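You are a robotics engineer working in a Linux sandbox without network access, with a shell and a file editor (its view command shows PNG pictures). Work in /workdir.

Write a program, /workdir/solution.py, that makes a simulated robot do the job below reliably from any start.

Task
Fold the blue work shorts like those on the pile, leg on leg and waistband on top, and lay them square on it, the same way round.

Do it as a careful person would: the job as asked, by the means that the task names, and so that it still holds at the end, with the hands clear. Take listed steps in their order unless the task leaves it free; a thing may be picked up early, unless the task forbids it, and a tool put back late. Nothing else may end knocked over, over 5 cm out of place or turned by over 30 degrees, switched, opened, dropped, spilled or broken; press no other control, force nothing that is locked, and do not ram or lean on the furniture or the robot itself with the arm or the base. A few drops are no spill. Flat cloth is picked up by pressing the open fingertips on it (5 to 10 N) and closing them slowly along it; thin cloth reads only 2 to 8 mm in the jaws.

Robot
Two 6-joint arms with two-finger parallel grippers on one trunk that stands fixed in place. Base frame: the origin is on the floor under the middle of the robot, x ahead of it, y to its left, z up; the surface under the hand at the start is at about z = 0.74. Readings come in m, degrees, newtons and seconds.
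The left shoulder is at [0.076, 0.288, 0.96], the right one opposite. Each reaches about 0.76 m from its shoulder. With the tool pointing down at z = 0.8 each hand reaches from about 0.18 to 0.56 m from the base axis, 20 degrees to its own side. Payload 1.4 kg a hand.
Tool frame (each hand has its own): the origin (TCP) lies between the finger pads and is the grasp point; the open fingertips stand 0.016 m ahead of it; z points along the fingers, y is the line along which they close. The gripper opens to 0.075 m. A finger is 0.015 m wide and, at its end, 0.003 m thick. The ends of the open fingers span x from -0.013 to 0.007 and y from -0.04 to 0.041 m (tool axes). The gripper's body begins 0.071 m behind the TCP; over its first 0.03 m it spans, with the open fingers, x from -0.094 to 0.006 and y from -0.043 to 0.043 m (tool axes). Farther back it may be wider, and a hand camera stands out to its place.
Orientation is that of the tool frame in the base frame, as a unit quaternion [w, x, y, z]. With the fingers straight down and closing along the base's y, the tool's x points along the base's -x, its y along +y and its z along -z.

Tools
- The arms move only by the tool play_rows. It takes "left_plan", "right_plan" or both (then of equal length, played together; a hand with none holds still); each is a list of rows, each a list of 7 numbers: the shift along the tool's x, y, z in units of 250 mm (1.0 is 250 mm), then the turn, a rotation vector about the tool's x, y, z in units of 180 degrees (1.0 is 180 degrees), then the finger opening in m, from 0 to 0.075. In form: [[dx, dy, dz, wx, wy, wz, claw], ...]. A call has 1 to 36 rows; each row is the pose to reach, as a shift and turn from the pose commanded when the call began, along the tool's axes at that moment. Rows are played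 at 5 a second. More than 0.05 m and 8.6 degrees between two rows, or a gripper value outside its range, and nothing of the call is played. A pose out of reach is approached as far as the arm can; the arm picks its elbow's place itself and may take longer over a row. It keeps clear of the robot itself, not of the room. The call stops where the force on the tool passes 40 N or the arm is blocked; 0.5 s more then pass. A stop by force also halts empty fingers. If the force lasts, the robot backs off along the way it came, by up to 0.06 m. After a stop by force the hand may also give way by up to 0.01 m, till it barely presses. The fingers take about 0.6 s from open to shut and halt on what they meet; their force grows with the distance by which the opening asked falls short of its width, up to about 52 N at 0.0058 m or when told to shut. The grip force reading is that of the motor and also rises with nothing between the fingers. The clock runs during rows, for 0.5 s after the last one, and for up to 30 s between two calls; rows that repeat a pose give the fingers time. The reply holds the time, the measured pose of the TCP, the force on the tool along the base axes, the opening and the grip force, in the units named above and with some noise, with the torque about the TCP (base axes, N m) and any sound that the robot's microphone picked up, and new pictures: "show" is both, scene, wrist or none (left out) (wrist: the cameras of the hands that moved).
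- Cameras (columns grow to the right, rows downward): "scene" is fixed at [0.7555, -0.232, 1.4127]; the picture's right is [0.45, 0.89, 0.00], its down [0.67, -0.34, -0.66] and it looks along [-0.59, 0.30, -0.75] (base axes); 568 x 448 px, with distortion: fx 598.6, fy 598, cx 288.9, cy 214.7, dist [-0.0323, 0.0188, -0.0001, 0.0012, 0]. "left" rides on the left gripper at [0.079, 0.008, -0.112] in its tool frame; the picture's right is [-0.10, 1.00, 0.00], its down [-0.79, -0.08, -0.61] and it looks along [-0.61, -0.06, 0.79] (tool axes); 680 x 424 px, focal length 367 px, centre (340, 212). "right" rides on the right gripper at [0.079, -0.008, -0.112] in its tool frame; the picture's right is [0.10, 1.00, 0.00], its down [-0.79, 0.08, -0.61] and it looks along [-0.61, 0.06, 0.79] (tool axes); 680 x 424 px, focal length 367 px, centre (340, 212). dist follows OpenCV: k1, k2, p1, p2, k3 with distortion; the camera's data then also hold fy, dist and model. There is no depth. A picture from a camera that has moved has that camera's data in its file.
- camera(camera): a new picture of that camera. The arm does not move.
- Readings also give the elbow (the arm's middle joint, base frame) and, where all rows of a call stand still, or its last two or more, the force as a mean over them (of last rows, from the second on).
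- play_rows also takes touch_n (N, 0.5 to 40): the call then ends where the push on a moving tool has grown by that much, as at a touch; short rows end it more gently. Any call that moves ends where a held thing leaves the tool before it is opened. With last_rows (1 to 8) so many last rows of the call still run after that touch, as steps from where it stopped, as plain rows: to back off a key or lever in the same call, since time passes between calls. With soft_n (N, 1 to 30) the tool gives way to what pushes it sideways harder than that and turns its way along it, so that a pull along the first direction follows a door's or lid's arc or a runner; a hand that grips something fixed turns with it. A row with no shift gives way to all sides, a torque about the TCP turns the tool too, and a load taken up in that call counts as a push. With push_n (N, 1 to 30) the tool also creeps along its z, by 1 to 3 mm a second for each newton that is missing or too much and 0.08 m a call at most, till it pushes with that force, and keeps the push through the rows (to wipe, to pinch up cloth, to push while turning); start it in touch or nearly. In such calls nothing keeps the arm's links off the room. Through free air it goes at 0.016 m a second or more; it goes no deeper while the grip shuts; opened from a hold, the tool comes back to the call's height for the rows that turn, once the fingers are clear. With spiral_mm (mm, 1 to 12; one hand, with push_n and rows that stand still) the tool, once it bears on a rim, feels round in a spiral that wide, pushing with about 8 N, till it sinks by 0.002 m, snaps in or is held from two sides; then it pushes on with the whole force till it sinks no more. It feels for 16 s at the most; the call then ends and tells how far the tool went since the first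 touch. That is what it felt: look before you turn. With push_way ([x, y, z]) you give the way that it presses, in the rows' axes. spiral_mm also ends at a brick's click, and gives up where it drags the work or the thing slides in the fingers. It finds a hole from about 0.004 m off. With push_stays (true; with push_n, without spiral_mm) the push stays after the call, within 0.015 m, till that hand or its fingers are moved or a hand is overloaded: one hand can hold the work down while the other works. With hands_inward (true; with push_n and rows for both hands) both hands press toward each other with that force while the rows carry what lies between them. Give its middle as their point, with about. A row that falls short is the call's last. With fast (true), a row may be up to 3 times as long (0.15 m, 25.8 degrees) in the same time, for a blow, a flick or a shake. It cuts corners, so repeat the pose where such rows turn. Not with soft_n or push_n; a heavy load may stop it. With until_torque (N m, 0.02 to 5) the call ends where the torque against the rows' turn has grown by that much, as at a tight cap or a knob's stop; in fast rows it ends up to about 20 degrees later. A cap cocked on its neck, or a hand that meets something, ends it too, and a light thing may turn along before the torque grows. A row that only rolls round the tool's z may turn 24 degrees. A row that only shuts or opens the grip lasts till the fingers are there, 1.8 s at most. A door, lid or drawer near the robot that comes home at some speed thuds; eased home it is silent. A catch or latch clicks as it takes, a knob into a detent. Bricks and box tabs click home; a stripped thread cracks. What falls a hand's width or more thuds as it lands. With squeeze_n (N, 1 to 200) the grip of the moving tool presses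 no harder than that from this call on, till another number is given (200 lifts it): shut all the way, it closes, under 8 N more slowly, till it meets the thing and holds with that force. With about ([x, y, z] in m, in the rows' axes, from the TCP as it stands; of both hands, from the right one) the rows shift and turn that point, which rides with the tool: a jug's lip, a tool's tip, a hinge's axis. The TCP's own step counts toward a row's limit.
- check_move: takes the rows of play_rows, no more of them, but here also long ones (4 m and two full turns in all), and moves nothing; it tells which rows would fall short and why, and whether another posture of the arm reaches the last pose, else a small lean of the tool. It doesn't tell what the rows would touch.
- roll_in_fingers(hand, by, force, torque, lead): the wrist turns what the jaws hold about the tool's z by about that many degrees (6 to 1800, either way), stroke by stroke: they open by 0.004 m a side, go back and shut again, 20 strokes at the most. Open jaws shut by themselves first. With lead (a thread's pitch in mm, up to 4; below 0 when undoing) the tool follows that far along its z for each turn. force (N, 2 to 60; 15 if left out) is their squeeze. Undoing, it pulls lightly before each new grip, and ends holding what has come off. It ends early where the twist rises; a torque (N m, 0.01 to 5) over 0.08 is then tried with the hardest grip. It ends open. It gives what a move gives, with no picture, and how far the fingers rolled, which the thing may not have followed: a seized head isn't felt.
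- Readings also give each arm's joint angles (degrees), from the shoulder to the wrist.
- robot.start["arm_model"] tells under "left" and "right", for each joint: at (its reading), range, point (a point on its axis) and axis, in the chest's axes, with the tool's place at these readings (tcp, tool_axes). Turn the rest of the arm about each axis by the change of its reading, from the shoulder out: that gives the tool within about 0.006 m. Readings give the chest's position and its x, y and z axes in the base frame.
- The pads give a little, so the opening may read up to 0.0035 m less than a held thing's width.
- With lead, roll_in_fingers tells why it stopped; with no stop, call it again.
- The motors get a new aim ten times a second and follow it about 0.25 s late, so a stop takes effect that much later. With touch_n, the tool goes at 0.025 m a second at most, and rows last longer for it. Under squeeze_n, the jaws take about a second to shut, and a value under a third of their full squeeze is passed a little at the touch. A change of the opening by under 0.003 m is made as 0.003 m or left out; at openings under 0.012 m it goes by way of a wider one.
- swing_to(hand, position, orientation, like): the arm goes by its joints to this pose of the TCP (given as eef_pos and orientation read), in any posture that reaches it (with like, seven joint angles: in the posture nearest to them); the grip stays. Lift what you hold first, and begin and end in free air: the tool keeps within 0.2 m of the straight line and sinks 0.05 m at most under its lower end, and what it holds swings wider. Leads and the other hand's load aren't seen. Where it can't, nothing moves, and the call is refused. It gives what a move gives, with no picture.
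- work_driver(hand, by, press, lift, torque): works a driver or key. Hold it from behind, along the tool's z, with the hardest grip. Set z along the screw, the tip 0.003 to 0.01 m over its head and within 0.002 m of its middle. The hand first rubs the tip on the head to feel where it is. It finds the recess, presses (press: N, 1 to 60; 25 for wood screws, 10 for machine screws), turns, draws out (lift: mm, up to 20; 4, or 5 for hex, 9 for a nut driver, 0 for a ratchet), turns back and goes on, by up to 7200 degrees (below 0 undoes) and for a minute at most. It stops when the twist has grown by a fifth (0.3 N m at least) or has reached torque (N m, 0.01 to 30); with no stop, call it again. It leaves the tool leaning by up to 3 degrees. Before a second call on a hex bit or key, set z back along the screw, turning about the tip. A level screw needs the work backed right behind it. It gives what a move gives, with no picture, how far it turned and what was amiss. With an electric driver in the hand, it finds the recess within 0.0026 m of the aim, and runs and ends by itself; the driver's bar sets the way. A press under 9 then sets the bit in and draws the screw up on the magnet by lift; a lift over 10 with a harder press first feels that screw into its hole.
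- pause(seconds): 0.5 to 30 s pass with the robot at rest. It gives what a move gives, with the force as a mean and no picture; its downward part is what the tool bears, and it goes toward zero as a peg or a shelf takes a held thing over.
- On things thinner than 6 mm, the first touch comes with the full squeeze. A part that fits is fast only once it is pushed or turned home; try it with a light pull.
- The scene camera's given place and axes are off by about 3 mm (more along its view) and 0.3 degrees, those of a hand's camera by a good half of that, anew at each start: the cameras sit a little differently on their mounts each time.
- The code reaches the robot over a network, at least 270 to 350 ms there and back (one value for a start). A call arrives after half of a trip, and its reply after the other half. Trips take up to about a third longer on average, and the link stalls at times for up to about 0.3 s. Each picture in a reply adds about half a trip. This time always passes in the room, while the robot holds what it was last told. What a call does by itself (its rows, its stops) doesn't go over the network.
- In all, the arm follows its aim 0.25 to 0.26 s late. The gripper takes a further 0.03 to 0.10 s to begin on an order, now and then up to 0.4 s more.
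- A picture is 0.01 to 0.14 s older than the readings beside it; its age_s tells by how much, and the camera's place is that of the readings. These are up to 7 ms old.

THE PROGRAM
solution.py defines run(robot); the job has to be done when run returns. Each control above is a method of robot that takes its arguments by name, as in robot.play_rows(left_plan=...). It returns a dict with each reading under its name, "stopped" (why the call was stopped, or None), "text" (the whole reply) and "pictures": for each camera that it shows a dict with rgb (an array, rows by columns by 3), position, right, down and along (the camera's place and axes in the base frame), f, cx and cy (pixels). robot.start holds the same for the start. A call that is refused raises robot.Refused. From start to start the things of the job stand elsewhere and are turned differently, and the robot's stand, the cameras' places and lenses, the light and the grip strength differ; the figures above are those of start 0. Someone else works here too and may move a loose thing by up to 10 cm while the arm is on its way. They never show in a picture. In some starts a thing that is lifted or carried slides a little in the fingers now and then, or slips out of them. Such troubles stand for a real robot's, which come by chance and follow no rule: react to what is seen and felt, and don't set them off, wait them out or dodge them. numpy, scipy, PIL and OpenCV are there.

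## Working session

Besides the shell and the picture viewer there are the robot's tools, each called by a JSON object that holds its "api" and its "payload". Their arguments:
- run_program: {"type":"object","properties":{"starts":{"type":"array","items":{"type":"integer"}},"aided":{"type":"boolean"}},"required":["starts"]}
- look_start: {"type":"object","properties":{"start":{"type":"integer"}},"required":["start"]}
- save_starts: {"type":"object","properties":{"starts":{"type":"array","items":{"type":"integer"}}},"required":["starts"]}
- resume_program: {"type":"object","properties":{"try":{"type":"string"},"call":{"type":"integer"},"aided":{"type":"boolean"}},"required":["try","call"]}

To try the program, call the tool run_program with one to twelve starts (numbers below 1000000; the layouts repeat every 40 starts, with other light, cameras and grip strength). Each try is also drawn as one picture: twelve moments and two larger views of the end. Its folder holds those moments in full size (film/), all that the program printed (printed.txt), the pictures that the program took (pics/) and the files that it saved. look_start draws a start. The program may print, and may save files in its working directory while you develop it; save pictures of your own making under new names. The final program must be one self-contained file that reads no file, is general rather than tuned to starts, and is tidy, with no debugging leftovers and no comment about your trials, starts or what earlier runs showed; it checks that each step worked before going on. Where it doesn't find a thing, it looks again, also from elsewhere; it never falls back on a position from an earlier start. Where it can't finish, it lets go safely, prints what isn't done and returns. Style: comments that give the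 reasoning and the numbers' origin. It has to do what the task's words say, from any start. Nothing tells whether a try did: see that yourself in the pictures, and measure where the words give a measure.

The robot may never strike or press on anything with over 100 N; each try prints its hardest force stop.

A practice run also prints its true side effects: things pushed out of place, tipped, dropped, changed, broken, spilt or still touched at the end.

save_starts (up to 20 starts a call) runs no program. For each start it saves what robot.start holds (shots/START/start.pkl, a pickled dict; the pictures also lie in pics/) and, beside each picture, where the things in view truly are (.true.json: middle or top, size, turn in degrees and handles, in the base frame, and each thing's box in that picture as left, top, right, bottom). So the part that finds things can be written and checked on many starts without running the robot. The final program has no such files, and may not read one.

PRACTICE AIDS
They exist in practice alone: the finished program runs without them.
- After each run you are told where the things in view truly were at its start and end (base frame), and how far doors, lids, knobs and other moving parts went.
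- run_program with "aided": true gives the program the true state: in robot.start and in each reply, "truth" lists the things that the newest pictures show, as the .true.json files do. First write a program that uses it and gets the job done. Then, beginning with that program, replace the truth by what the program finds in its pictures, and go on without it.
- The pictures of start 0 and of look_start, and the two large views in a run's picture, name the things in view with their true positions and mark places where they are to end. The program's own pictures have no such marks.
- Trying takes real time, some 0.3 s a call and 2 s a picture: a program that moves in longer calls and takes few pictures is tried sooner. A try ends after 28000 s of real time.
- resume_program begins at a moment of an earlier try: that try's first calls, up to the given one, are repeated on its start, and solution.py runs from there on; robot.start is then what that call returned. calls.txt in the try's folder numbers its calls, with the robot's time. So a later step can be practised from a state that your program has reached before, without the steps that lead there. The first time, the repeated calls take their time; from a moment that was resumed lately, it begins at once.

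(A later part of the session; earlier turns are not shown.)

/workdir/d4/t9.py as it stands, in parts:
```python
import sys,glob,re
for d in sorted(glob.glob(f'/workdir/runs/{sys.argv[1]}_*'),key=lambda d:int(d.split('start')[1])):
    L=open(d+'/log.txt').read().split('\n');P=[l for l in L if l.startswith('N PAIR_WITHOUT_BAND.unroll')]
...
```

```bash
cd /workdir/d4; cat p3_move.py; cat ev.py | head -40
```

```text
# ---------------------------------------------------------------- moving

TIP = vec(-0.003, 0, 0.016)       # middle of the fingertips in the tool frame, from the task
JOINTS = [0, 1, 3, 4, 5, 6]       # the third of the seven readings is no joint
STIFFNESS = vec(80, 80, 80, 11, 11, 11)   # of the joints in N m / rad, measured by pressing on the table

# A waypoint: fingertip place, tool orientation, opening, force on the cloth. None keeps a value.
Way = namedtuple("Way", "tip axes gap force", defaults=(None,) * 4)


def cut(starts, ways, step, turn):
    """Waypoints of one or both hands, cut into equally many rows of at most a step and a turn.

    A change of force counts as well: each newton bends the arm by up to 6 mm and 0.8 degrees.
    """
    rows = {hand: [starts[hand]] for hand in ways}
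    for together in zip(*ways.values()):
        legs, count = [], 1
        for hand, way in zip(ways, together):
            a = rows[hand][-1]
            b = Way(*(old if new is None else new for old, new in zip(a, way)))
            swing, load = rotation_vector(a.axes.T @ b.axes), np.linalg.norm(b.force - a.force)
            angle = np.linalg.norm(swing)
            count = max(count, (np.linalg.norm(b.tip - a.tip) + 0.016 * angle + 0.006 * load) / step,
                        (np.degrees(angle) + 0.8 * load) / turn)
            legs.append((hand, a, b, swing))
        for hand, a, b, swing in legs:
            for t in np.linspace(0, 1, int(np.ceil(count)) + 1)[1:]:
                rows[hand].append(Way(a.tip + t * (b.tip - a.tip), a.axes @ rotation(t * swing),
                                      a.gap + t * (b.gap - a.gap), a.force + t * (b.force - a.force)))
    return {hand: row[1:] for hand, row in rows.items()}


class Arm:
    """Kinematics from the robot's arm model, and the arm's errors once they are known."""

    def __init__(self, model, chest):
        self.at = np.radians(model["at"])[JOINTS]
        self.points = np.array(model["point"])[JOINTS] + chest
        self.axes = np.array(model["axis"])[JOINTS]
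        self.axes /= np.linalg.norm(self.axes, axis=1)[:, None]
        self.tcp = np.array(model["tcp"]) + chest
        self.tool = Rotation.from_matrix(np.array(model["tool_axes"]).T).as_matrix()
        self.least, self.most = np.radians(np.array(model["range"])[JOINTS] + (3, -3)).T
        self.least[2] = np.radians(35)      # an elbow this much bent has 2 cm of reach to spare
        self.error = np.zeros(12)           # joint offsets, then the camera's turn and shift

        # Measured in pictures of known things, the offsets turn the tool by degrees everywhere,
        # but their shift vanishes with the hand straight ahead of the shoulder.
        self.vanishing = np.zeros((6, 6))
        ahead = self.inverse(vec(0.4, self.points[0, 1], 0.87), pointing_down(0))[0]
        self.vanishing[3:] = self.forward(ahead)[2][3:]

    def forward(self, angles):
        """The true TCP and tool axes at these joint readings, and the Jacobian (turn, shift)."""
        turn, shift, points, axes = np.eye(3), np.zeros(3), [], []
        for point, axis, change in zip(self.points, self.axes, angles - self.at):
            points.append(turn @ point + shift)
            axes.append(turn @ axis)
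            joint = rotation(axis * change)
            turn, shift = turn @ joint, shift + turn @ (point - joint @ point)
        tcp = turn @ self.tcp + shift
        jacobian = np.hstack([axes, np.cross(axes, tcp - np.array(points))]).T
        twist = (jacobian - self.vanishing) @ self.error[:6]
        return tcp + twist[3:], rotation(twist[:3]) @ turn @ self.tool, jacobian

    def lever(self, angles):
        """How joint offsets turn and shift the tool away from its reading."""
        return self.forward(angles)[2] - self.vanishing

    def bearing(self, place):
        return heading_of(place - self.points[0])

    def distance(self, place):
        return np.linalg.norm((place - self.points[0])[:2])

    def inverse(self, tcp, axes, angles=None):
        """Joint readings for a true pose, elbow up, and whether they reach it (damped least squares)."""
        if angles is None:
            angles = np.radians([self.bearing(tcp) * self.axes[0, 2], 25, 90, 55, 90, 0])
        scale = np.repeat([0.3, 1.0], 3)
        for _ in range(40):
            now, tool, jacobian = self.forward(angles)
            miss = scale * np.r_[cv2.Rodrigues(axes @ tool.T)[0][:, 0], tcp - now]
            if np.linalg.norm(miss) < 3e-4:
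                return angles, True
            jacobian *= scale[:, None]
            jacobian *= np.where(miss @ jacobian < 0, angles > self.least, angles < self.most)
            step = jacobian.T @ np.linalg.solve(jacobian @ jacobian.T + 1e-4 * np.eye(6), miss)
            if np.abs(step).max() < 1e-4:
                break
            angles = np.clip(angles + step * min(1, 0.5 / np.abs(step).max()), self.least, self.most)
        return angles, False

    def reaching(self, tip, axes, heading=None):
        """The orientation, leaned outward no more than it takes for the fingertips to get there."""
        heading = self.bearing(tip) if heading is None else heading
        for tilt in range(0, 76, 3):
            leaned = lean(tilt, heading) @ axes
            if self.inverse(tip - leaned @ TIP, leaned)[1]:
                return leaned
        raise Failed(f"{np.round(tip, 2)} is out of reach")


class Bot:
    """The robot, moved by true fingertip poses and with corrected cameras.

    For each hand, goal is the true pose last aimed at and commanded the pose that was
    sent for it; the rows of a call count from the latter.
    """

    def __init__(self, robot):
        self.robot, self.reply = robot, robot.start
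        chest = np.array(robot.start["chest position"])
        self.arms = {hand: Arm(robot.start["arm_model"][hand], chest) for hand in HANDS}
        self.commanded, self.goal, self.lens = {}, {}, {}
        for hand in HANDS:
            tcp, axes = self.reading(hand)
            self.lens[hand] = (robot.start["pictures"][hand]["position"] - tcp) @ axes - TIP
            self.adopt(hand, min(self.gap(hand), 0.075))
        self.first_views = [self.view(camera) for camera in HANDS + ("scene",)]

    def gap(self, hand):
        return float(self.reply[hand + "_finger_gap"])

    def angles(self, hand):
        return np.radians(self.reply[hand + "_joint angles"])[JOINTS]

    def reading(self, hand):
        w, x, y, z = self.reply[hand + "_orientation"]
        return np.array(self.reply[hand + "_eef_pos"]), Rotation.from_quat([x, y, z, w]).as_matrix()

    def fingertips(self, hand):
        """Where the fingertips truly are, and the tool's true axes."""
        arm, (tcp, axes) = self.arms[hand], self.reading(hand)
        twist = arm.lever(self.angles(hand)) @ arm.error[:6]
        axes = rotation(twist[:3]) @ axes
        return tcp + twist[3:] + axes @ TIP, axes

    def adopt(self, hand, gap):
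        """Take the measured pose as the commanded one, as the robot does after a stop."""
        self.commanded[hand] = Way(*self.reading(hand), gap, ZERO)
        self.goal[hand] = Way(*self.fingertips(hand), gap, ZERO)

    def view(self, camera):
        """A camera's newest picture. The lever tells how the arm's errors turn and shift it."""
        picture = self.reply["pictures"][camera]
        if camera not in HANDS:
            return View(picture)
        arm, (tcp, axes) = self.arms[camera], self.reading(camera)
        lever = np.zeros((6, 12))
        lever[:, :6] = arm.lever(self.angles(camera))
        lever[:3, 6:9] = lever[3:, 9:] = axes
        lever[3:, 6:9] = np.cross(axes.T, tcp - picture["position"]).T
        view = View(picture, camera, tcp, lever)
        view.correct(lever @ arm.error)
        return view

    def _commands(self, hand, rows):
        """The poses to ask for: less the arm's errors, plus the joints' give under the force.

        The soft joints are springs, so this sets a force better than the force reading can.
        """
        arm, angles, poses = self.arms[hand], self.angles(hand), []
        for tip, axes, gap, force in rows:
            tcp = tip - axes @ TIP
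            angles = arm.inverse(tcp, axes, angles)[0]
            jacobian = arm.forward(angles)[2]
            give = jacobian.T @ np.r_[np.cross(axes @ TIP, force), force] / STIFFNESS
            twist = jacobian @ give - arm.lever(angles) @ arm.error[:6]
            poses.append(Way(tcp + twist[3:], rotation(twist[:3]) @ axes, gap, ZERO))
        return poses

    def move(self, step=0.045, look=False, **ways):
        """Move one or both hands through waypoints; with look, return their views at the end.

        The rows stay just inside the limits of play_rows: 0.05 m, 8.6 degrees, 36 a call.
        Before a picture, one still row lets the arm come to rest.
        """
        goals = cut(self.goal, {hand: way + [Way()] * look for hand, way in ways.items()}, step, 7.8)
        rows = cut(self.commanded, {hand: self._commands(hand, goals[hand]) for hand in ways}, 0.0495, 8.5)
        count = len(next(iter(rows.values())))
        for first in range(0, count, 36):
            call = {"show": "wrist"} if look and first + 36 >= count else {}
            for hand in ways:
                tcp, axes = self.commanded[hand][:2]
                call[hand + "_plan"] = [
                    np.r_[(row.tip - tcp) @ axes / 0.25, rotation_vector(axes.T @ row.axes) / np.pi,
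                          np.clip(row.gap, 0, 0.075)].tolist() for row in rows[hand][first:first + 36]]
            try:
                self.reply = self.robot.play_rows(**call)
            except self.robot.Refused as refusal:
                raise Failed(f"a move was refused: {refusal}") from refusal
            trouble = self.reply["stopped"] or ("out of reach" in self.reply["text"] and "out of reach")
            for hand in ways:
                self.commanded[hand], self.goal[hand] = rows[hand][:first + 36][-1], goals[hand][-1]
                if trouble:
                    self.adopt(hand, self.commanded[hand].gap)
            if trouble:
                raise Failed(f"a move was stopped: {trouble}")
        return [self.view(hand) for hand in ways] if look else None

    def travel(self, look=False, **targets):
        """Go through free air with all joints turning evenly, which keeps every pose within reach."""
        ends, ways = {}, {}
        for hand, target in targets.items():
            goal = self.goal[hand]
            target = Way(*(old if new is None else new for old, new in zip(goal._replace(force=ZERO), target)))
            ends[hand] = [self.arms[hand].inverse(w.tip - w.axes @ TIP, w.axes)[0] for w in (goal, target)], target
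        count = max(int(np.degrees(np.abs(b - a).max()) / 20) + 1 for (a, b), _ in ends.values())
        for hand, ((a, b), target) in ends.items():
            ways[hand] = []
            for k in np.arange(1, count) / count:
                tcp, axes, _ = self.arms[hand].forward(a + k * (b - a))
                gap = self.goal[hand].gap + k * (target.gap - self.goal[hand].gap)
                ways[hand].append(Way(tcp + axes @ TIP, axes, gap, ZERO))
            ways[hand].append(target)
        return self.move(look=look, **ways)
# stdin lines: start  HRx HRy HLx HLy WLx WLy WRx WRy Nx Ny Mx My (mm) [pile x y yaw] -> pile frame
from off import *
T=json.load(open('/workdir/d4/piles.json'));A=[]
for l in sys.stdin:
    a=list(map(float,l.split()))
    if not a: continue
    p=[a[13]/1000,a[14]/1000,a[15]] if len(a)>13 else T[str(int(a[0])%40)];P=Frame(p[:2],p[2]+90).at(*-MIDDLE)
    c=P.local(np.c_[np.array(a[1:13]).reshape(6,2)/1000,np.zeros(6)])[:,:2]*1000;A.append(c)
    print(int(a[0]),' '.join(f'{n}({x:4.0f} {y:4.0f})' for n,(x,y) in zip(['HR','HL','WL','WR','N','M'],c)))
print('mean',np.mean(A,0).round().astype(int).tolist());print('sd',np.std(A,0).round().astype(int).tolist())
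```

{"api": "run_program", "payload": {"starts": [1036,1037,1038,1039,1040,1041,1042,1043,1044,1045,1046,1047]}}

```text
start 1036: the program ran to its end; ended at 218 s after 67 calls; force stops 0; side effects: none; picture: runs/032_start1036/film.png
truly, at the start (base frame, m): blue work shorts middle [0.476, -0.1, 0.743], its own corners (two of the hem, then the upper outer ends) [[0.735, -0.4, 0.746], [0.691, 0.233, 0.746], [0.221, 0.081, 0.747], [0.249, -0.311, 0.751]], the middle of its top edge [0.235, -0.117, 0.742], 100% lying open
truly, at the end (base frame, m): blue work shorts middle [0.431, -0.614, 0.782], its own corners (two of the hem, then the upper outer ends) [[0.546, -0.77, 0.772], [0.526, -0.77, 0.794], [0.585, -0.613, 0.772], [0.572, -0.658, 0.783]], the middle of its top edge [0.549, -0.477, 0.799], 31% lying open; folded blue shorts middle [0.447, -0.63, 0.764], turned -79.0 degrees; folded blue shorts middle [0.43, -0.628, 0.748], turned -82.0 degrees
The shorts are folded and lie square on the pile.

start 1037: the program ran to its end; ended at 221 s after 67 calls; force stops 0; side effects: none; picture: runs/032_start1037/film.png
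truly, at the start (base frame, m): blue work shorts middle [0.426, 0.1, 0.743], its own corners (two of the hem, then the upper outer ends) [[0.685, -0.2, 0.746], [0.641, 0.433, 0.746], [0.171, 0.281, 0.747], [0.199, -0.111, 0.751]], the middle of its top edge [0.185, 0.083, 0.742], 100% lying open; folded blue shorts middle [0.448, -0.428, 0.764], turned -94.0 degrees; folded blue shorts middle [0.428, -0.424, 0.748], turned -96.0 degrees
truly, at the end (base frame, m): blue work shorts middle [0.427, -0.406, 0.781], its own corners (two of the hem, then the upper outer ends) [[0.507, -0.584, 0.774], [0.489, -0.59, 0.788], [0.582, -0.448, 0.776], [0.558, -0.469, 0.782]], the middle of its top edge [0.571, -0.284, 0.802], 31% lying open; folded blue shorts middle [0.448, -0.428, 0.764], turned -94.0 degrees; folded blue shorts middle [0.428, -0.424, 0.748], turned -96.0 degrees
The shorts are folded and lie square on the pile.

start 1038: the program ran to its end; ended at 203 s after 65 calls; force stops 0; side effects: none; picture: runs/032_start1038/film.png
truly, at the start (base frame, m): blue work shorts middle [0.426, 0.05, 0.743], its own corners (two of the hem, then the upper outer ends) [[0.685, -0.25, 0.746], [0.641, 0.383, 0.746], [0.171, 0.231, 0.747], [0.199, -0.161, 0.751]], the middle of its top edge [0.185, 0.033, 0.742], 100% lying open
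truly, at the end (base frame, m): blue work shorts middle [0.363, -0.47, 0.782], its own corners (two of the hem, then the upper outer ends) [[0.504, -0.601, 0.774], [0.491, -0.611, 0.79], [0.517, -0.45, 0.776], [0.505, -0.478, 0.79]], the middle of its top edge [0.45, -0.307, 0.801], 31% lying open; folded blue shorts middle [0.391, -0.483, 0.764], turned -72.0 degrees; folded blue shorts middle [0.369, -0.478, 0.748], turned -74.0 degrees
The shorts are folded and lie square on the pile.

start 1039: the program ran to its end; ended at 212 s after 67 calls; force stops 0; side effects: none; picture: runs/032_start1039/film.png
truly, at the start (base frame, m): blue work shorts middle [0.476, 0.1, 0.743], its own corners (two of the hem, then the upper outer ends) [[0.735, -0.2, 0.746], [0.691, 0.433, 0.746], [0.221, 0.281, 0.747], [0.249, -0.111, 0.751]], the middle of its top edge [0.235, 0.083, 0.742], 100% lying open; folded blue shorts middle [0.434, -0.422, 0.764], turned -80.0 degrees; folded blue shorts middle [0.416, -0.421, 0.748], turned -83.0 degrees
truly, at the end (base frame, m): blue work shorts middle [0.414, -0.412, 0.782], its own corners (two of the hem, then the upper outer ends) [[0.529, -0.559, 0.774], [0.518, -0.569, 0.788], [0.567, -0.429, 0.776], [0.549, -0.449, 0.787]], the middle of its top edge [0.534, -0.27, 0.802], 30% lying open; folded blue shorts middle [0.434, -0.422, 0.764], turned -80.0 degrees; folded blue shorts middle [0.416, -0.421, 0.748], turned -83.0 degrees
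The shorts are folded and lie square on the pile.

start 1040: the program ran to its end; ended at 206 s after 65 calls; force stops 0; side effects: none; picture: runs/032_start1040/film.png
truly, at the start (base frame, m): blue work shorts middle [0.476, -0.05, 0.743], its own corners (two of the hem, then the upper outer ends) [[0.735, -0.35, 0.746], [0.691, 0.283, 0.746], [0.221, 0.131, 0.747], [0.249, -0.261, 0.751]], the middle of its top edge [0.235, -0.067, 0.742], 100% lying open; folded blue shorts middle [0.446, -0.565, 0.764], turned -101.0 degrees; folded blue shorts middle [0.431, -0.554, 0.748], turned -104.0 degrees
truly, at the end (base frame, m): blue work shorts middle [0.429, -0.536, 0.782], its own corners (two of the hem, then the upper outer ends) [[0.49, -0.719, 0.774], [0.472, -0.718, 0.789], [0.575, -0.587, 0.781], [0.546, -0.619, 0.786]], the middle of its top edge [0.585, -0.442, 0.802], 31% lying open; folded blue shorts middle [0.446, -0.565, 0.764], turned -101.0 degrees; folded blue shorts middle [0.431, -0.554, 0.748], turned -104.0 degrees
The shorts are folded and lie square on the pile.

start 1041: the program ran to its end; ended at 213 s after 67 calls; force stops 0; side effects: none; picture: runs/032_start1041/film.png
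truly, at the start (base frame, m): blue work shorts middle [0.426, 0.1, 0.743], its own corners (two of the hem, then the upper outer ends) [[0.685, -0.2, 0.746], [0.641, 0.433, 0.746], [0.171, 0.281, 0.747], [0.199, -0.111, 0.751]], the middle of its top edge [0.185, 0.083, 0.742], 100% lying open; folded blue shorts middle [0.381, -0.431, 0.764], turned -101.0 degrees; folded blue shorts middle [0.366, -0.42, 0.748], turned -104.0 degrees
truly, at the end (base frame, m): blue work shorts middle [0.367, -0.412, 0.782], its own corners (two of the hem, then the upper outer ends) [[0.41, -0.6, 0.774], [0.4, -0.596, 0.792], [0.511, -0.481, 0.774], [0.488, -0.497, 0.784]], the middle of its top edge [0.532, -0.316, 0.801], 30% lying open; folded blue shorts middle [0.366, -0.42, 0.748], turned -104.0 degrees
The shorts are folded and lie square on the pile.

start 1042: the program ran to its end; ended at 203 s after 66 calls; force stops 0; side effects: none; picture: runs/032_start1042/film.png
truly, at the start (base frame, m): blue work shorts middle [0.426, 0.0, 0.743], its own corners (two of the hem, then the upper outer ends) [[0.685, -0.3, 0.746], [0.641, 0.333, 0.746], [0.171, 0.181, 0.747], [0.199, -0.211, 0.751]], the middle of its top edge [0.185, -0.017, 0.742], 100% lying open
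truly, at the end (base frame, m): blue work shorts middle [0.357, -0.502, 0.782], its own corners (two of the hem, then the upper outer ends) [[0.45, -0.677, 0.769], [0.433, -0.671, 0.793], [0.501, -0.537, 0.778], [0.479, -0.572, 0.784]], the middle of its top edge [0.496, -0.393, 0.799], 31% lying open; folded blue shorts middle [0.376, -0.523, 0.764], turned -94.0 degrees; folded blue shorts middle [0.356, -0.518, 0.748], turned -97.0 degrees
The shorts are folded and lie square on the pile.

start 1043: the program ran to its end; ended at 220 s after 67 calls; force stops 0; side effects: none; picture: runs/032_start1043/film.png
truly, at the start (base frame, m): blue work shorts middle [0.426, -0.1, 0.743], its own corners (two of the hem, then the upper outer ends) [[0.685, -0.4, 0.746], [0.641, 0.233, 0.746], [0.171, 0.081, 0.747], [0.199, -0.311, 0.751]], the middle of its top edge [0.185, -0.117, 0.742], 100% lying open; folded blue shorts middle [0.398, -0.614, 0.764], turned -81.0 degrees; folded blue shorts middle [0.381, -0.613, 0.748], turned -84.0 degrees
truly, at the end (base frame, m): blue work shorts middle [0.376, -0.593, 0.781], its own corners (two of the hem, then the upper outer ends) [[0.477, -0.76, 0.774], [0.456, -0.758, 0.792], [0.534, -0.586, 0.775], [0.525, -0.633, 0.781]], the middle of its top edge [0.498, -0.448, 0.798], 31% lying open; folded blue shorts middle [0.381, -0.613, 0.748], turned -84.0 degrees
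The shorts are folded and lie square on the pile.

start 1044: the program ran to its end; ended at 216 s after 69 calls; force stops 0; side effects: none; picture: runs/032_start1044/film.png
truly, at the start (base frame, m): blue work shorts middle [0.426, 0.0, 0.743], its own corners (two of the hem, then the upper outer ends) [[0.685, -0.3, 0.746], [0.641, 0.333, 0.746], [0.171, 0.181, 0.747], [0.199, -0.211, 0.751]], the middle of its top edge [0.185, -0.017, 0.742], 100% lying open; folded blue shorts middle [0.372, -0.513, 0.764], turned -93.0 degrees; folded blue shorts middle [0.351, -0.509, 0.748], turned -96.0 degrees
truly, at the end (base frame, m): blue work shorts middle [0.36, -0.493, 0.782], its own corners (two of the hem, then the upper outer ends) [[0.448, -0.663, 0.769], [0.427, -0.671, 0.787], [0.514, -0.527, 0.78], [0.491, -0.558, 0.785]], the middle of its top edge [0.502, -0.375, 0.802], 30% lying open; folded blue shorts middle [0.372, -0.513, 0.764], turned -93.0 degrees; folded blue shorts middle [0.351, -0.509, 0.748], turned -96.0 degrees
The shorts are folded and lie square on the pile.

start 1045: the program ran to its end; ended at 211 s after 65 calls; force stops 0; side effects: none; picture: runs/032_start1045/film.png
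truly, at the start (base frame, m): blue work shorts middle [0.426, -0.05, 0.743], its own corners (two of the hem, then the upper outer ends) [[0.685, -0.35, 0.746], [0.641, 0.283, 0.746], [0.171, 0.131, 0.747], [0.199, -0.261, 0.751]], the middle of its top edge [0.185, -0.067, 0.742], 100% lying open; folded blue shorts middle [0.382, -0.572, 0.764], turned -75.0 degrees; folded blue shorts middle [0.363, -0.568, 0.748], turned -77.0 degrees
truly, at the end (base frame, m): blue work shorts middle [0.361, -0.551, 0.782], its own corners (two of the hem, then the upper outer ends) [[0.496, -0.694, 0.772], [0.477, -0.702, 0.789], [0.514, -0.526, 0.772], [0.507, -0.571, 0.781]], the middle of its top edge [0.458, -0.396, 0.801], 32% lying open; folded blue shorts middle [0.382, -0.572, 0.764], turned -75.0 degrees; folded blue shorts middle [0.363, -0.568, 0.748], turned -77.0 degrees
The shorts are folded and lie square on the pile.

start 1046: the program ran to its end; ended at 210 s after 65 calls; force stops 0; side effects: none; picture: runs/032_start1046/film.png
truly, at the start (base frame, m): blue work shorts middle [0.426, 0.0, 0.743], its own corners (two of the hem, then the upper outer ends) [[0.685, -0.3, 0.746], [0.641, 0.333, 0.746], [0.171, 0.181, 0.747], [0.199, -0.211, 0.751]], the middle of its top edge [0.185, -0.017, 0.742], 100% lying open; folded blue shorts middle [0.388, -0.521, 0.764], turned -95.0 degrees; folded blue shorts middle [0.369, -0.514, 0.748], turned -98.0 degrees
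truly, at the end (base frame, m): blue work shorts middle [0.374, -0.495, 0.782], its own corners (two of the hem, then the upper outer ends) [[0.45, -0.679, 0.772], [0.432, -0.671, 0.794], [0.531, -0.521, 0.776], [0.504, -0.565, 0.782]], the middle of its top edge [0.518, -0.382, 0.801], 31% lying open; folded blue shorts middle [0.388, -0.521, 0.764], turned -95.0 degrees; folded blue shorts middle [0.369, -0.514, 0.748], turned -98.0 degrees
The shorts are folded and lie square on the pile.

start 1047: the program ran to its end; ended at 202 s after 65 calls; force stops 0; side effects: none; picture: runs/032_start1047/film.png
truly, at the start (base frame, m): blue work shorts middle [0.426, 0.0, 0.743], its own corners (two of the hem, then the upper outer ends) [[0.685, -0.3, 0.746], [0.641, 0.333, 0.746], [0.171, 0.181, 0.747], [0.199, -0.211, 0.751]], the middle of its top edge [0.185, -0.017, 0.742], 100% lying open; folded blue shorts middle [0.412, -0.501, 0.764], turned -89.0 degrees; folded blue shorts middle [0.392, -0.504, 0.748], turned -91.0 degrees
truly, at the end (base frame, m): blue work shorts middle [0.391, -0.481, 0.782], its own corners (two of the hem, then the upper outer ends) [[0.491, -0.643, 0.772], [0.484, -0.644, 0.797], [0.539, -0.513, 0.776], [0.524, -0.526, 0.789]], the middle of its top edge [0.521, -0.345, 0.8], 30% lying open; folded blue shorts middle [0.412, -0.501, 0.764], turned -89.0 degrees; folded blue shorts middle [0.392, -0.504, 0.748], turned -91.0 degrees
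The shorts are folded and lie square on the pile.
```

```bash
cd /workdir/d4; python3 ev.py <<'E'
1036 546 -770 526 -770 585 -613 572 -658 549 -477 431 -614 447 -630 -79
1037 507 -584 489 -590 582 -448 558 -469 571 -284 427 -406 448 -428 -94
1038 504 -601 491 -611 517 -450 505 -478 450 -307 363 -470 391 -483 -72
1039 529 -559 518 -569 567 -429 549 -449 534 -270 414 -412 434 -422 -80
1040 490 -719 472 -718 575 -587 546 -619 585 -442 429 -536 446 -565 -101
1041 410 -600 400 -596 511 -481 488 -497 532 -316 367 -412 381 -431 -101
1042 450 -677 433 -671 501 -537 479 -572 496 -393 357 -502 376 -523 -94
1043 477 -760 456 -758 534 -586 525 -633 498 -448 376 -593 398 -614 -81
1044 448 -663 427 -671 514 -527 491 -558 502 -375 360 -493 372 -513 -93
1045 496 -694 477 -702 514 -526 507 -571 458 -396 361 -551 382 -572 -75
1046 450 -679 432 -671 531 -521 504 -565 518 -382 374 -495 388 -521 -95
1047 491 -643 484 -644 539 -513 524 -526 521 -345 391 -481 412 -501 -89
E
python3 fin.py 032 all 6 -2,-1 0.0016; cat fin.py
```

```text
1036 HR( 201 -307) HL( 182 -304) WL( 270 -161) WR( 248 -202) N( 260  -20) M( 118 -132)
1037 HR( 201 -303) HL( 183 -310) WL( 266 -162) WR( 244 -184) N( 244    1) M( 109 -131)
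1038 HR( 202 -298) HL( 187 -304) WL( 261 -159) WR( 241 -181) N( 241   -2) M( 108 -130)
1039 HR( 201 -302) HL( 188 -310) WL( 261 -181) WR( 240 -198) N( 256  -19) M( 113 -138)
1040 HR( 204 -294) HL( 186 -296) WL( 262 -148) WR( 239 -185) N( 244   -4) M( 109 -126)
1041 HR( 192 -311) HL( 181 -309) WL( 268 -175) WR( 249 -195) N( 257   -9) M( 114 -135)
1042 HR( 216 -299) HL( 198 -295) WL( 257 -156) WR( 237 -193) N( 242  -13) M( 111 -131)
1043 HR( 186 -308) HL( 166 -302) WL( 270 -145) WR( 253 -190) N( 256   -3) M( 113 -127)
1044 HR( 215 -297) HL( 194 -306) WL( 274 -158) WR( 252 -190) N( 254   -6) M( 118 -132)
1045 HR( 210 -298) HL( 189 -301) WL( 270 -141) WR( 252 -182) N( 250   -1) M( 116 -125)
1046 HR( 207 -303) HL( 188 -297) WL( 273 -139) WR( 250 -185) N( 248   -1) M( 115 -126)
1047 HR( 208 -294) HL( 200 -295) WL( 258 -165) WR( 243 -178) N( 243    3) M( 110 -131)
mean [[203, -301], [187, -302], [266, -157], [246, -189], [250, -6], [113, -130]]
sd [[8, 5], [9, 6], [6, 12], [6, 7], [7, 7], [3, 4]]
# fin.py RUN starts cols which res : last right-hand pictures of a tidy-build run, rectified at the pile's top (camera places uncorrected)
from off import *
ims=[];res=float(sys.argv[5])
for d in dirs(sys.argv[1],sys.argv[2]):
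    for w in map(int,sys.argv[4].split(',')):
        f=sorted(glob.glob(d+'/pics/*_right.png'))[w];p=json.load(open(f[:-3]+'json'));p['rgb']=cv2.imread(f)[:,:,::-1].copy();v=View(p)
        c=v._hit(v.border@v.axes,0.04);m=np.median(c,0);c=c[np.linalg.norm(c-m,axis=1)<0.28];m=(c.min(0)+c.max(0))/2
        ims.append(label(ortho([v],[p['rgb']],m[0]+vec(-.2,.2),m[1]+vec(-.21,.21),res,0.045),f'{num(d)}'))
grid(ims,int(sys.argv[3]))
```

View /workdir/pics/m.jpg

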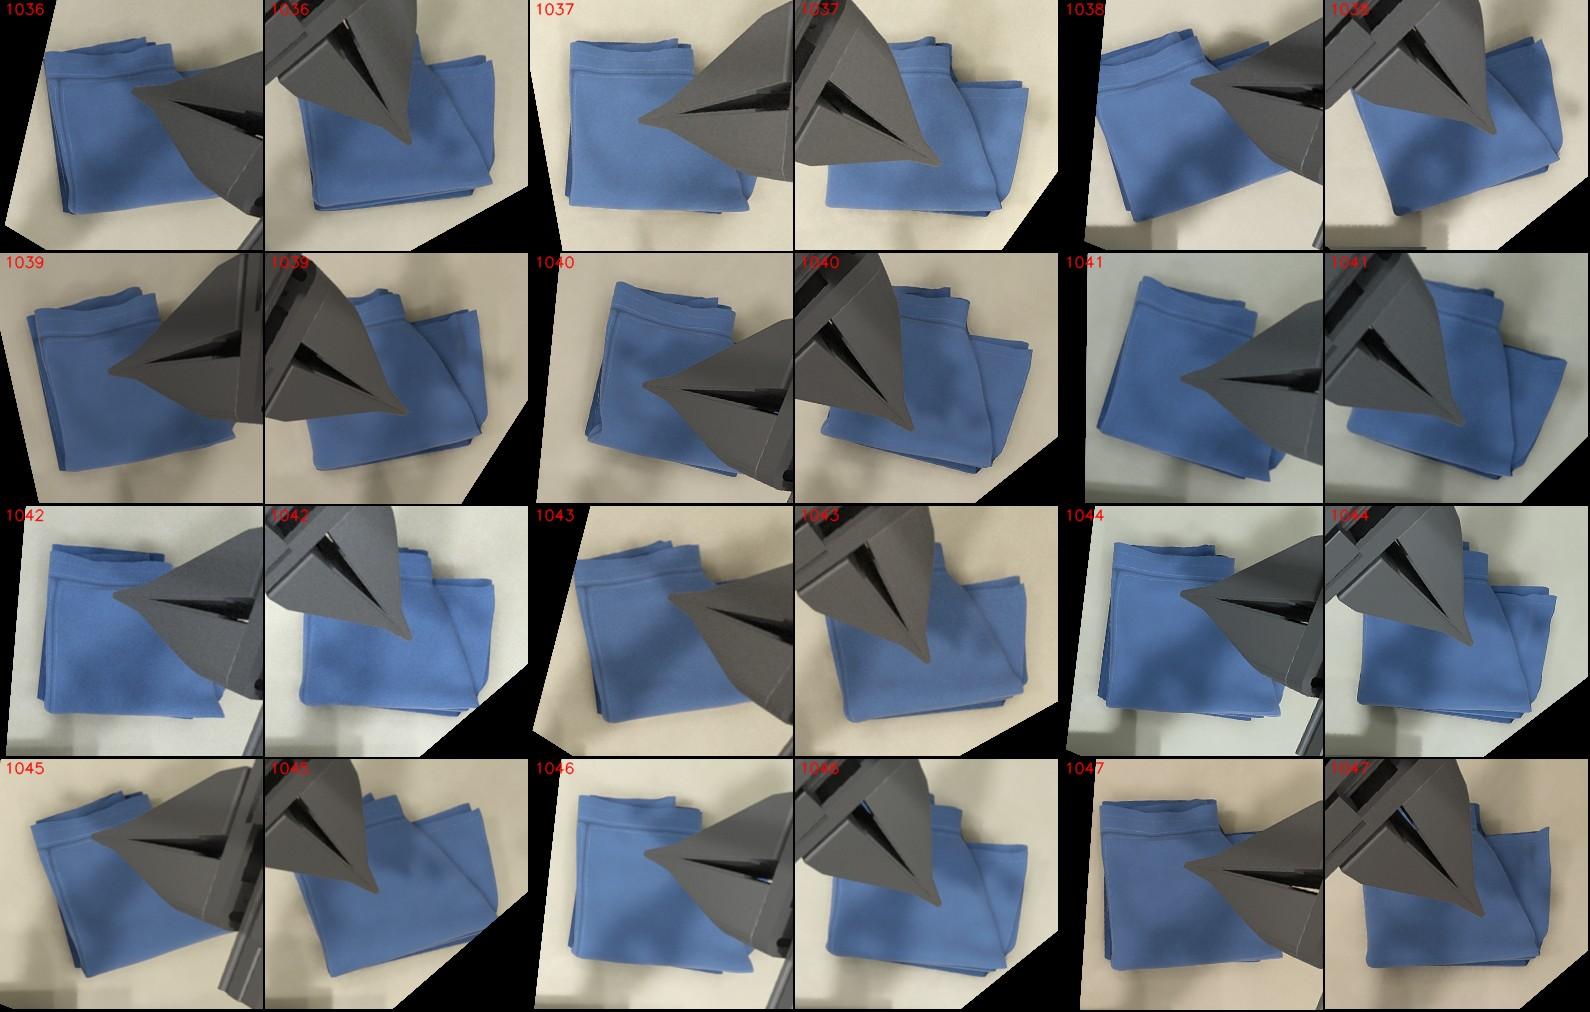

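```bash
cd /workdir/runs; ls 032_start1040 032_start1040/film; head -5 032_start1040/calls.txt | cut -c1-300; for d in 032_*; do echo $d $(grep -ci "stop\|left the tool" $d/calls.txt) $(cat $d/printed.txt | wc -l); done; grep -hi "stop\|left the tool" 032_*/calls.txt | cut -c1-200
```

```text
032_start1040:
calls.txt
film
film.png
pics
printed.txt
solution.py

032_start1040/film:
00_0s.png
01_12s.png
02_31s.png
03_43s.png
04_58s.png
05_80s.png
06_92s.png
07_114s.png
08_132s.png
09_153s.png
10_188s.png
11_206s.png
1 2.2 s play_rows
2 5.6 s play_rows
3 8.9 s play_rows
4 11.6 s play_rows
5 18.1 s play_rows
032_start1036 0 1
032_start1037 0 1
032_start1038 0 1
032_start1039 0 1
032_start1040 0 1
032_start1041 0 1
032_start1042 0 1
032_start1043 0 1
032_start1044 0 1
032_start1045 0 1
032_start1046 0 1
032_start1047 0 1
```

View /workdir/runs/032_start1040/film.png

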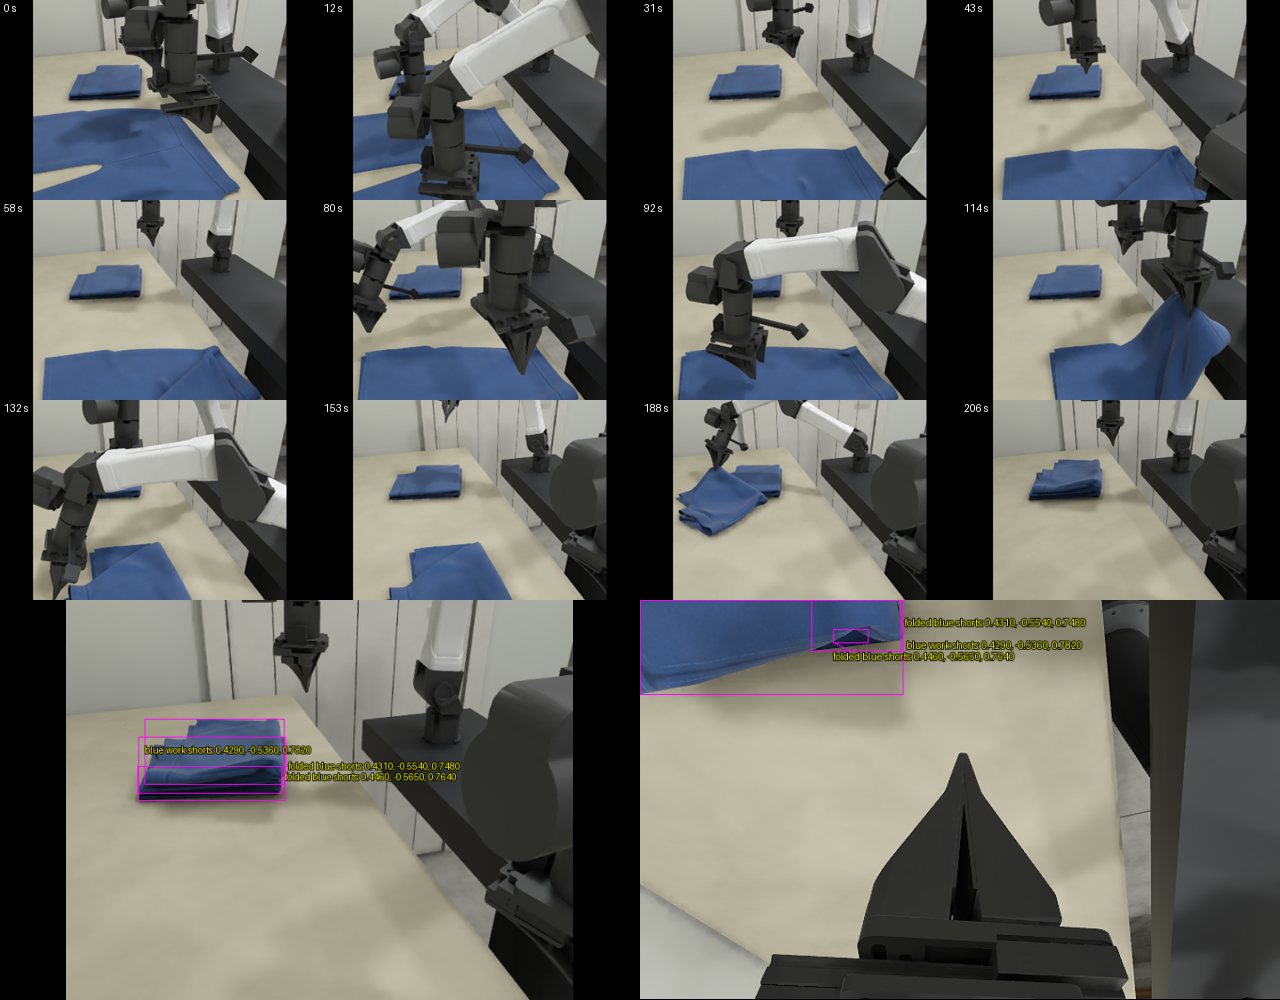

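```bash
cd /workdir/d4; cat > side.py <<'E'
# side.py RUN : last film frame of each try, cropped round the blue, enlarged
import sys,glob,cv2,numpy as np
ims=[]
for d in sorted(glob.glob(f'/workdir/runs/{sys.argv[1]}_*')):
    im=cv2.imread(sorted(glob.glob(d+'/film/*.png'))[-1]).astype(np.float32)
    b=(im[...,0]-im[...,2])/(im[...,0]+im[...,2]+8)>0.2
    b=cv2.morphologyEx(b.astype(np.uint8),cv2.MORPH_OPEN,np.ones((3,3)))
    im=im.astype(np.uint8)
    if b.sum()>50:
        y,x=np.nonzero(b);cx,cy=(x.min()+x.max())/2,(y.min()+y.max())/2;w=max(x.max()-x.min(),(y.max()-y.min())*4/3)*1.2
    else: cx,cy,w=284,224,568
    M=np.array([[400/w,0,200-cx*400/w],[0,400/w,150-cy*400/w]])
    c=cv2.warpAffine(im,M,(400,300),flags=cv2.INTER_CUBIC);cv2.putText(c,d[-4:],(4,16),0,0.6,(0,0,255),1);ims.append(c)
while len(ims)%4: ims.append(0*ims[0])
cv2.imwrite('/workdir/pics/m.jpg',np.vstack([np.hstack(ims[i:i+4]) for i in range(0,len(ims),4)]))
E
python3 side.py 032
```

```text
(no output)
```

View /workdir/pics/m.jpg

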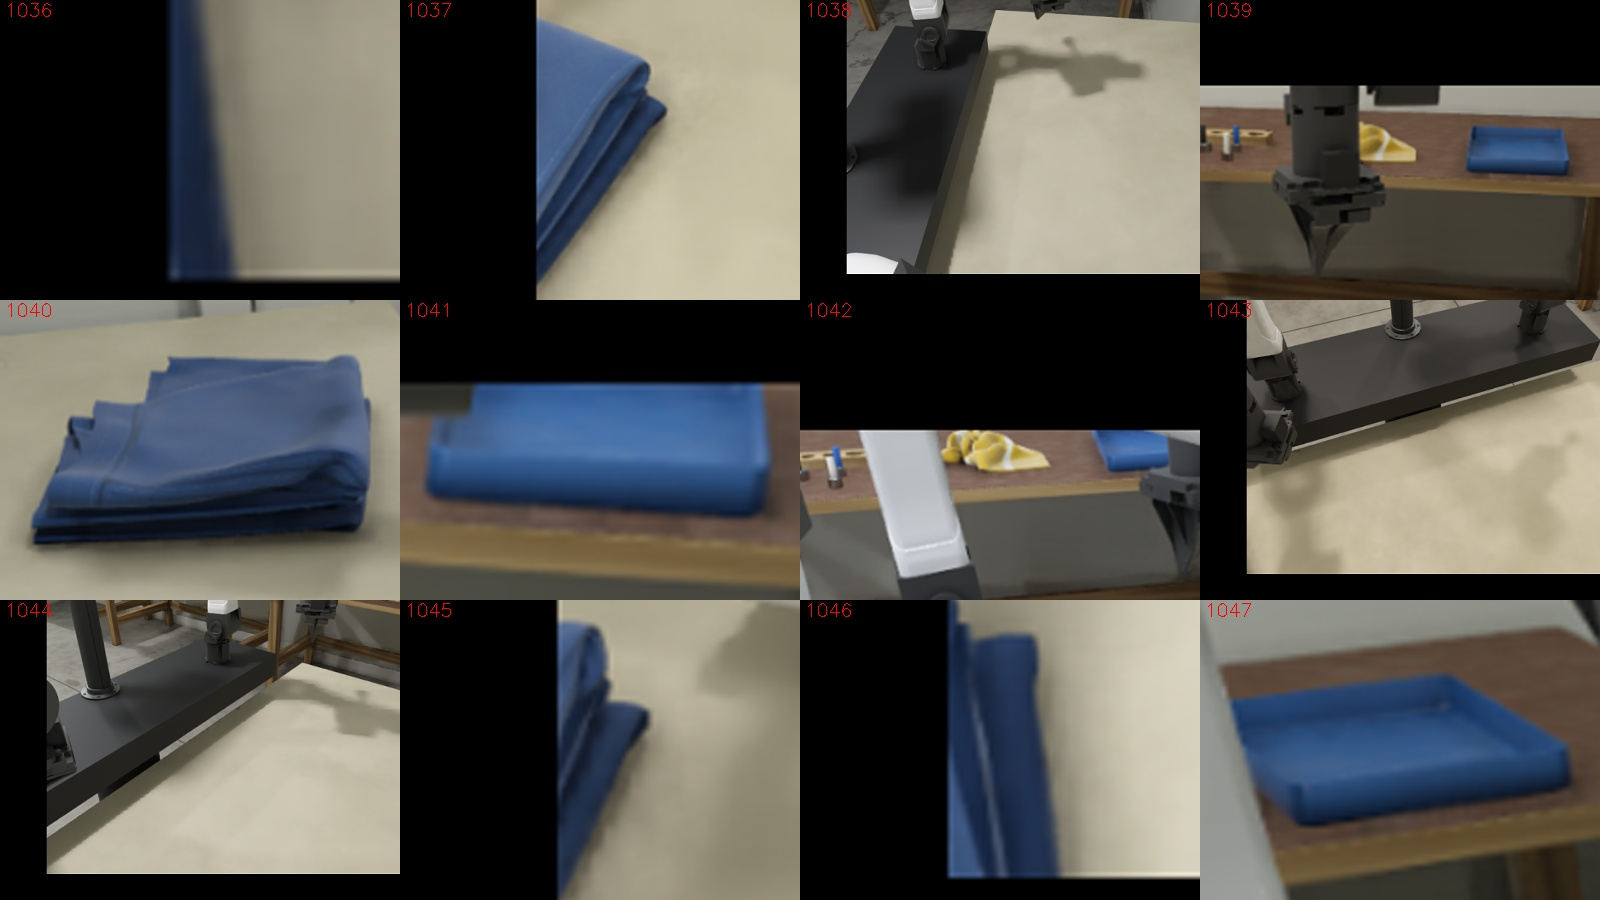

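```bash
cd /workdir/d4; cat > raw.py <<'E'
# raw.py RUN which cols : last right-hand pictures, cropped round the blue
import sys,glob,cv2,numpy as np
ims=[];cols=int(sys.argv[3])
for d in sorted(glob.glob(f'/workdir/runs/{sys.argv[1]}_*')):
  for w_ in map(int,sys.argv[2].split(',')):
    im=cv2.imread(sorted(glob.glob(d+'/pics/*_right.png'))[w_]).astype(np.float32)
    b=(im[...,0]-im[...,2])/(im[...,0]+im[...,2]+8)>0.2
    b=cv2.morphologyEx(b.astype(np.uint8),cv2.MORPH_OPEN,np.ones((5,5)))
    im=im.astype(np.uint8)
    y,x=np.nonzero(b);cx,cy=(x.min()+x.max())/2,(y.min()+y.max())/2;w=max(x.max()-x.min(),(y.max()-y.min())*4/3)*1.08
    M=np.array([[460/w,0,230-cx*460/w],[0,460/w,172-cy*460/w]])
    c=cv2.warpAffine(im,M,(460,345),flags=cv2.INTER_CUBIC);cv2.putText(c,d[-4:],(4,16),0,0.6,(0,0,255),1);ims.append(c)
while len(ims)%cols: ims.append(0*ims[0])
cv2.imwrite('/workdir/pics/m.jpg',np.vstack([np.hstack(ims[i:i+cols]) for i in range(0,len(ims),cols)]))
E
python3 raw.py 032 -2 4
```

```text
(no output)
```

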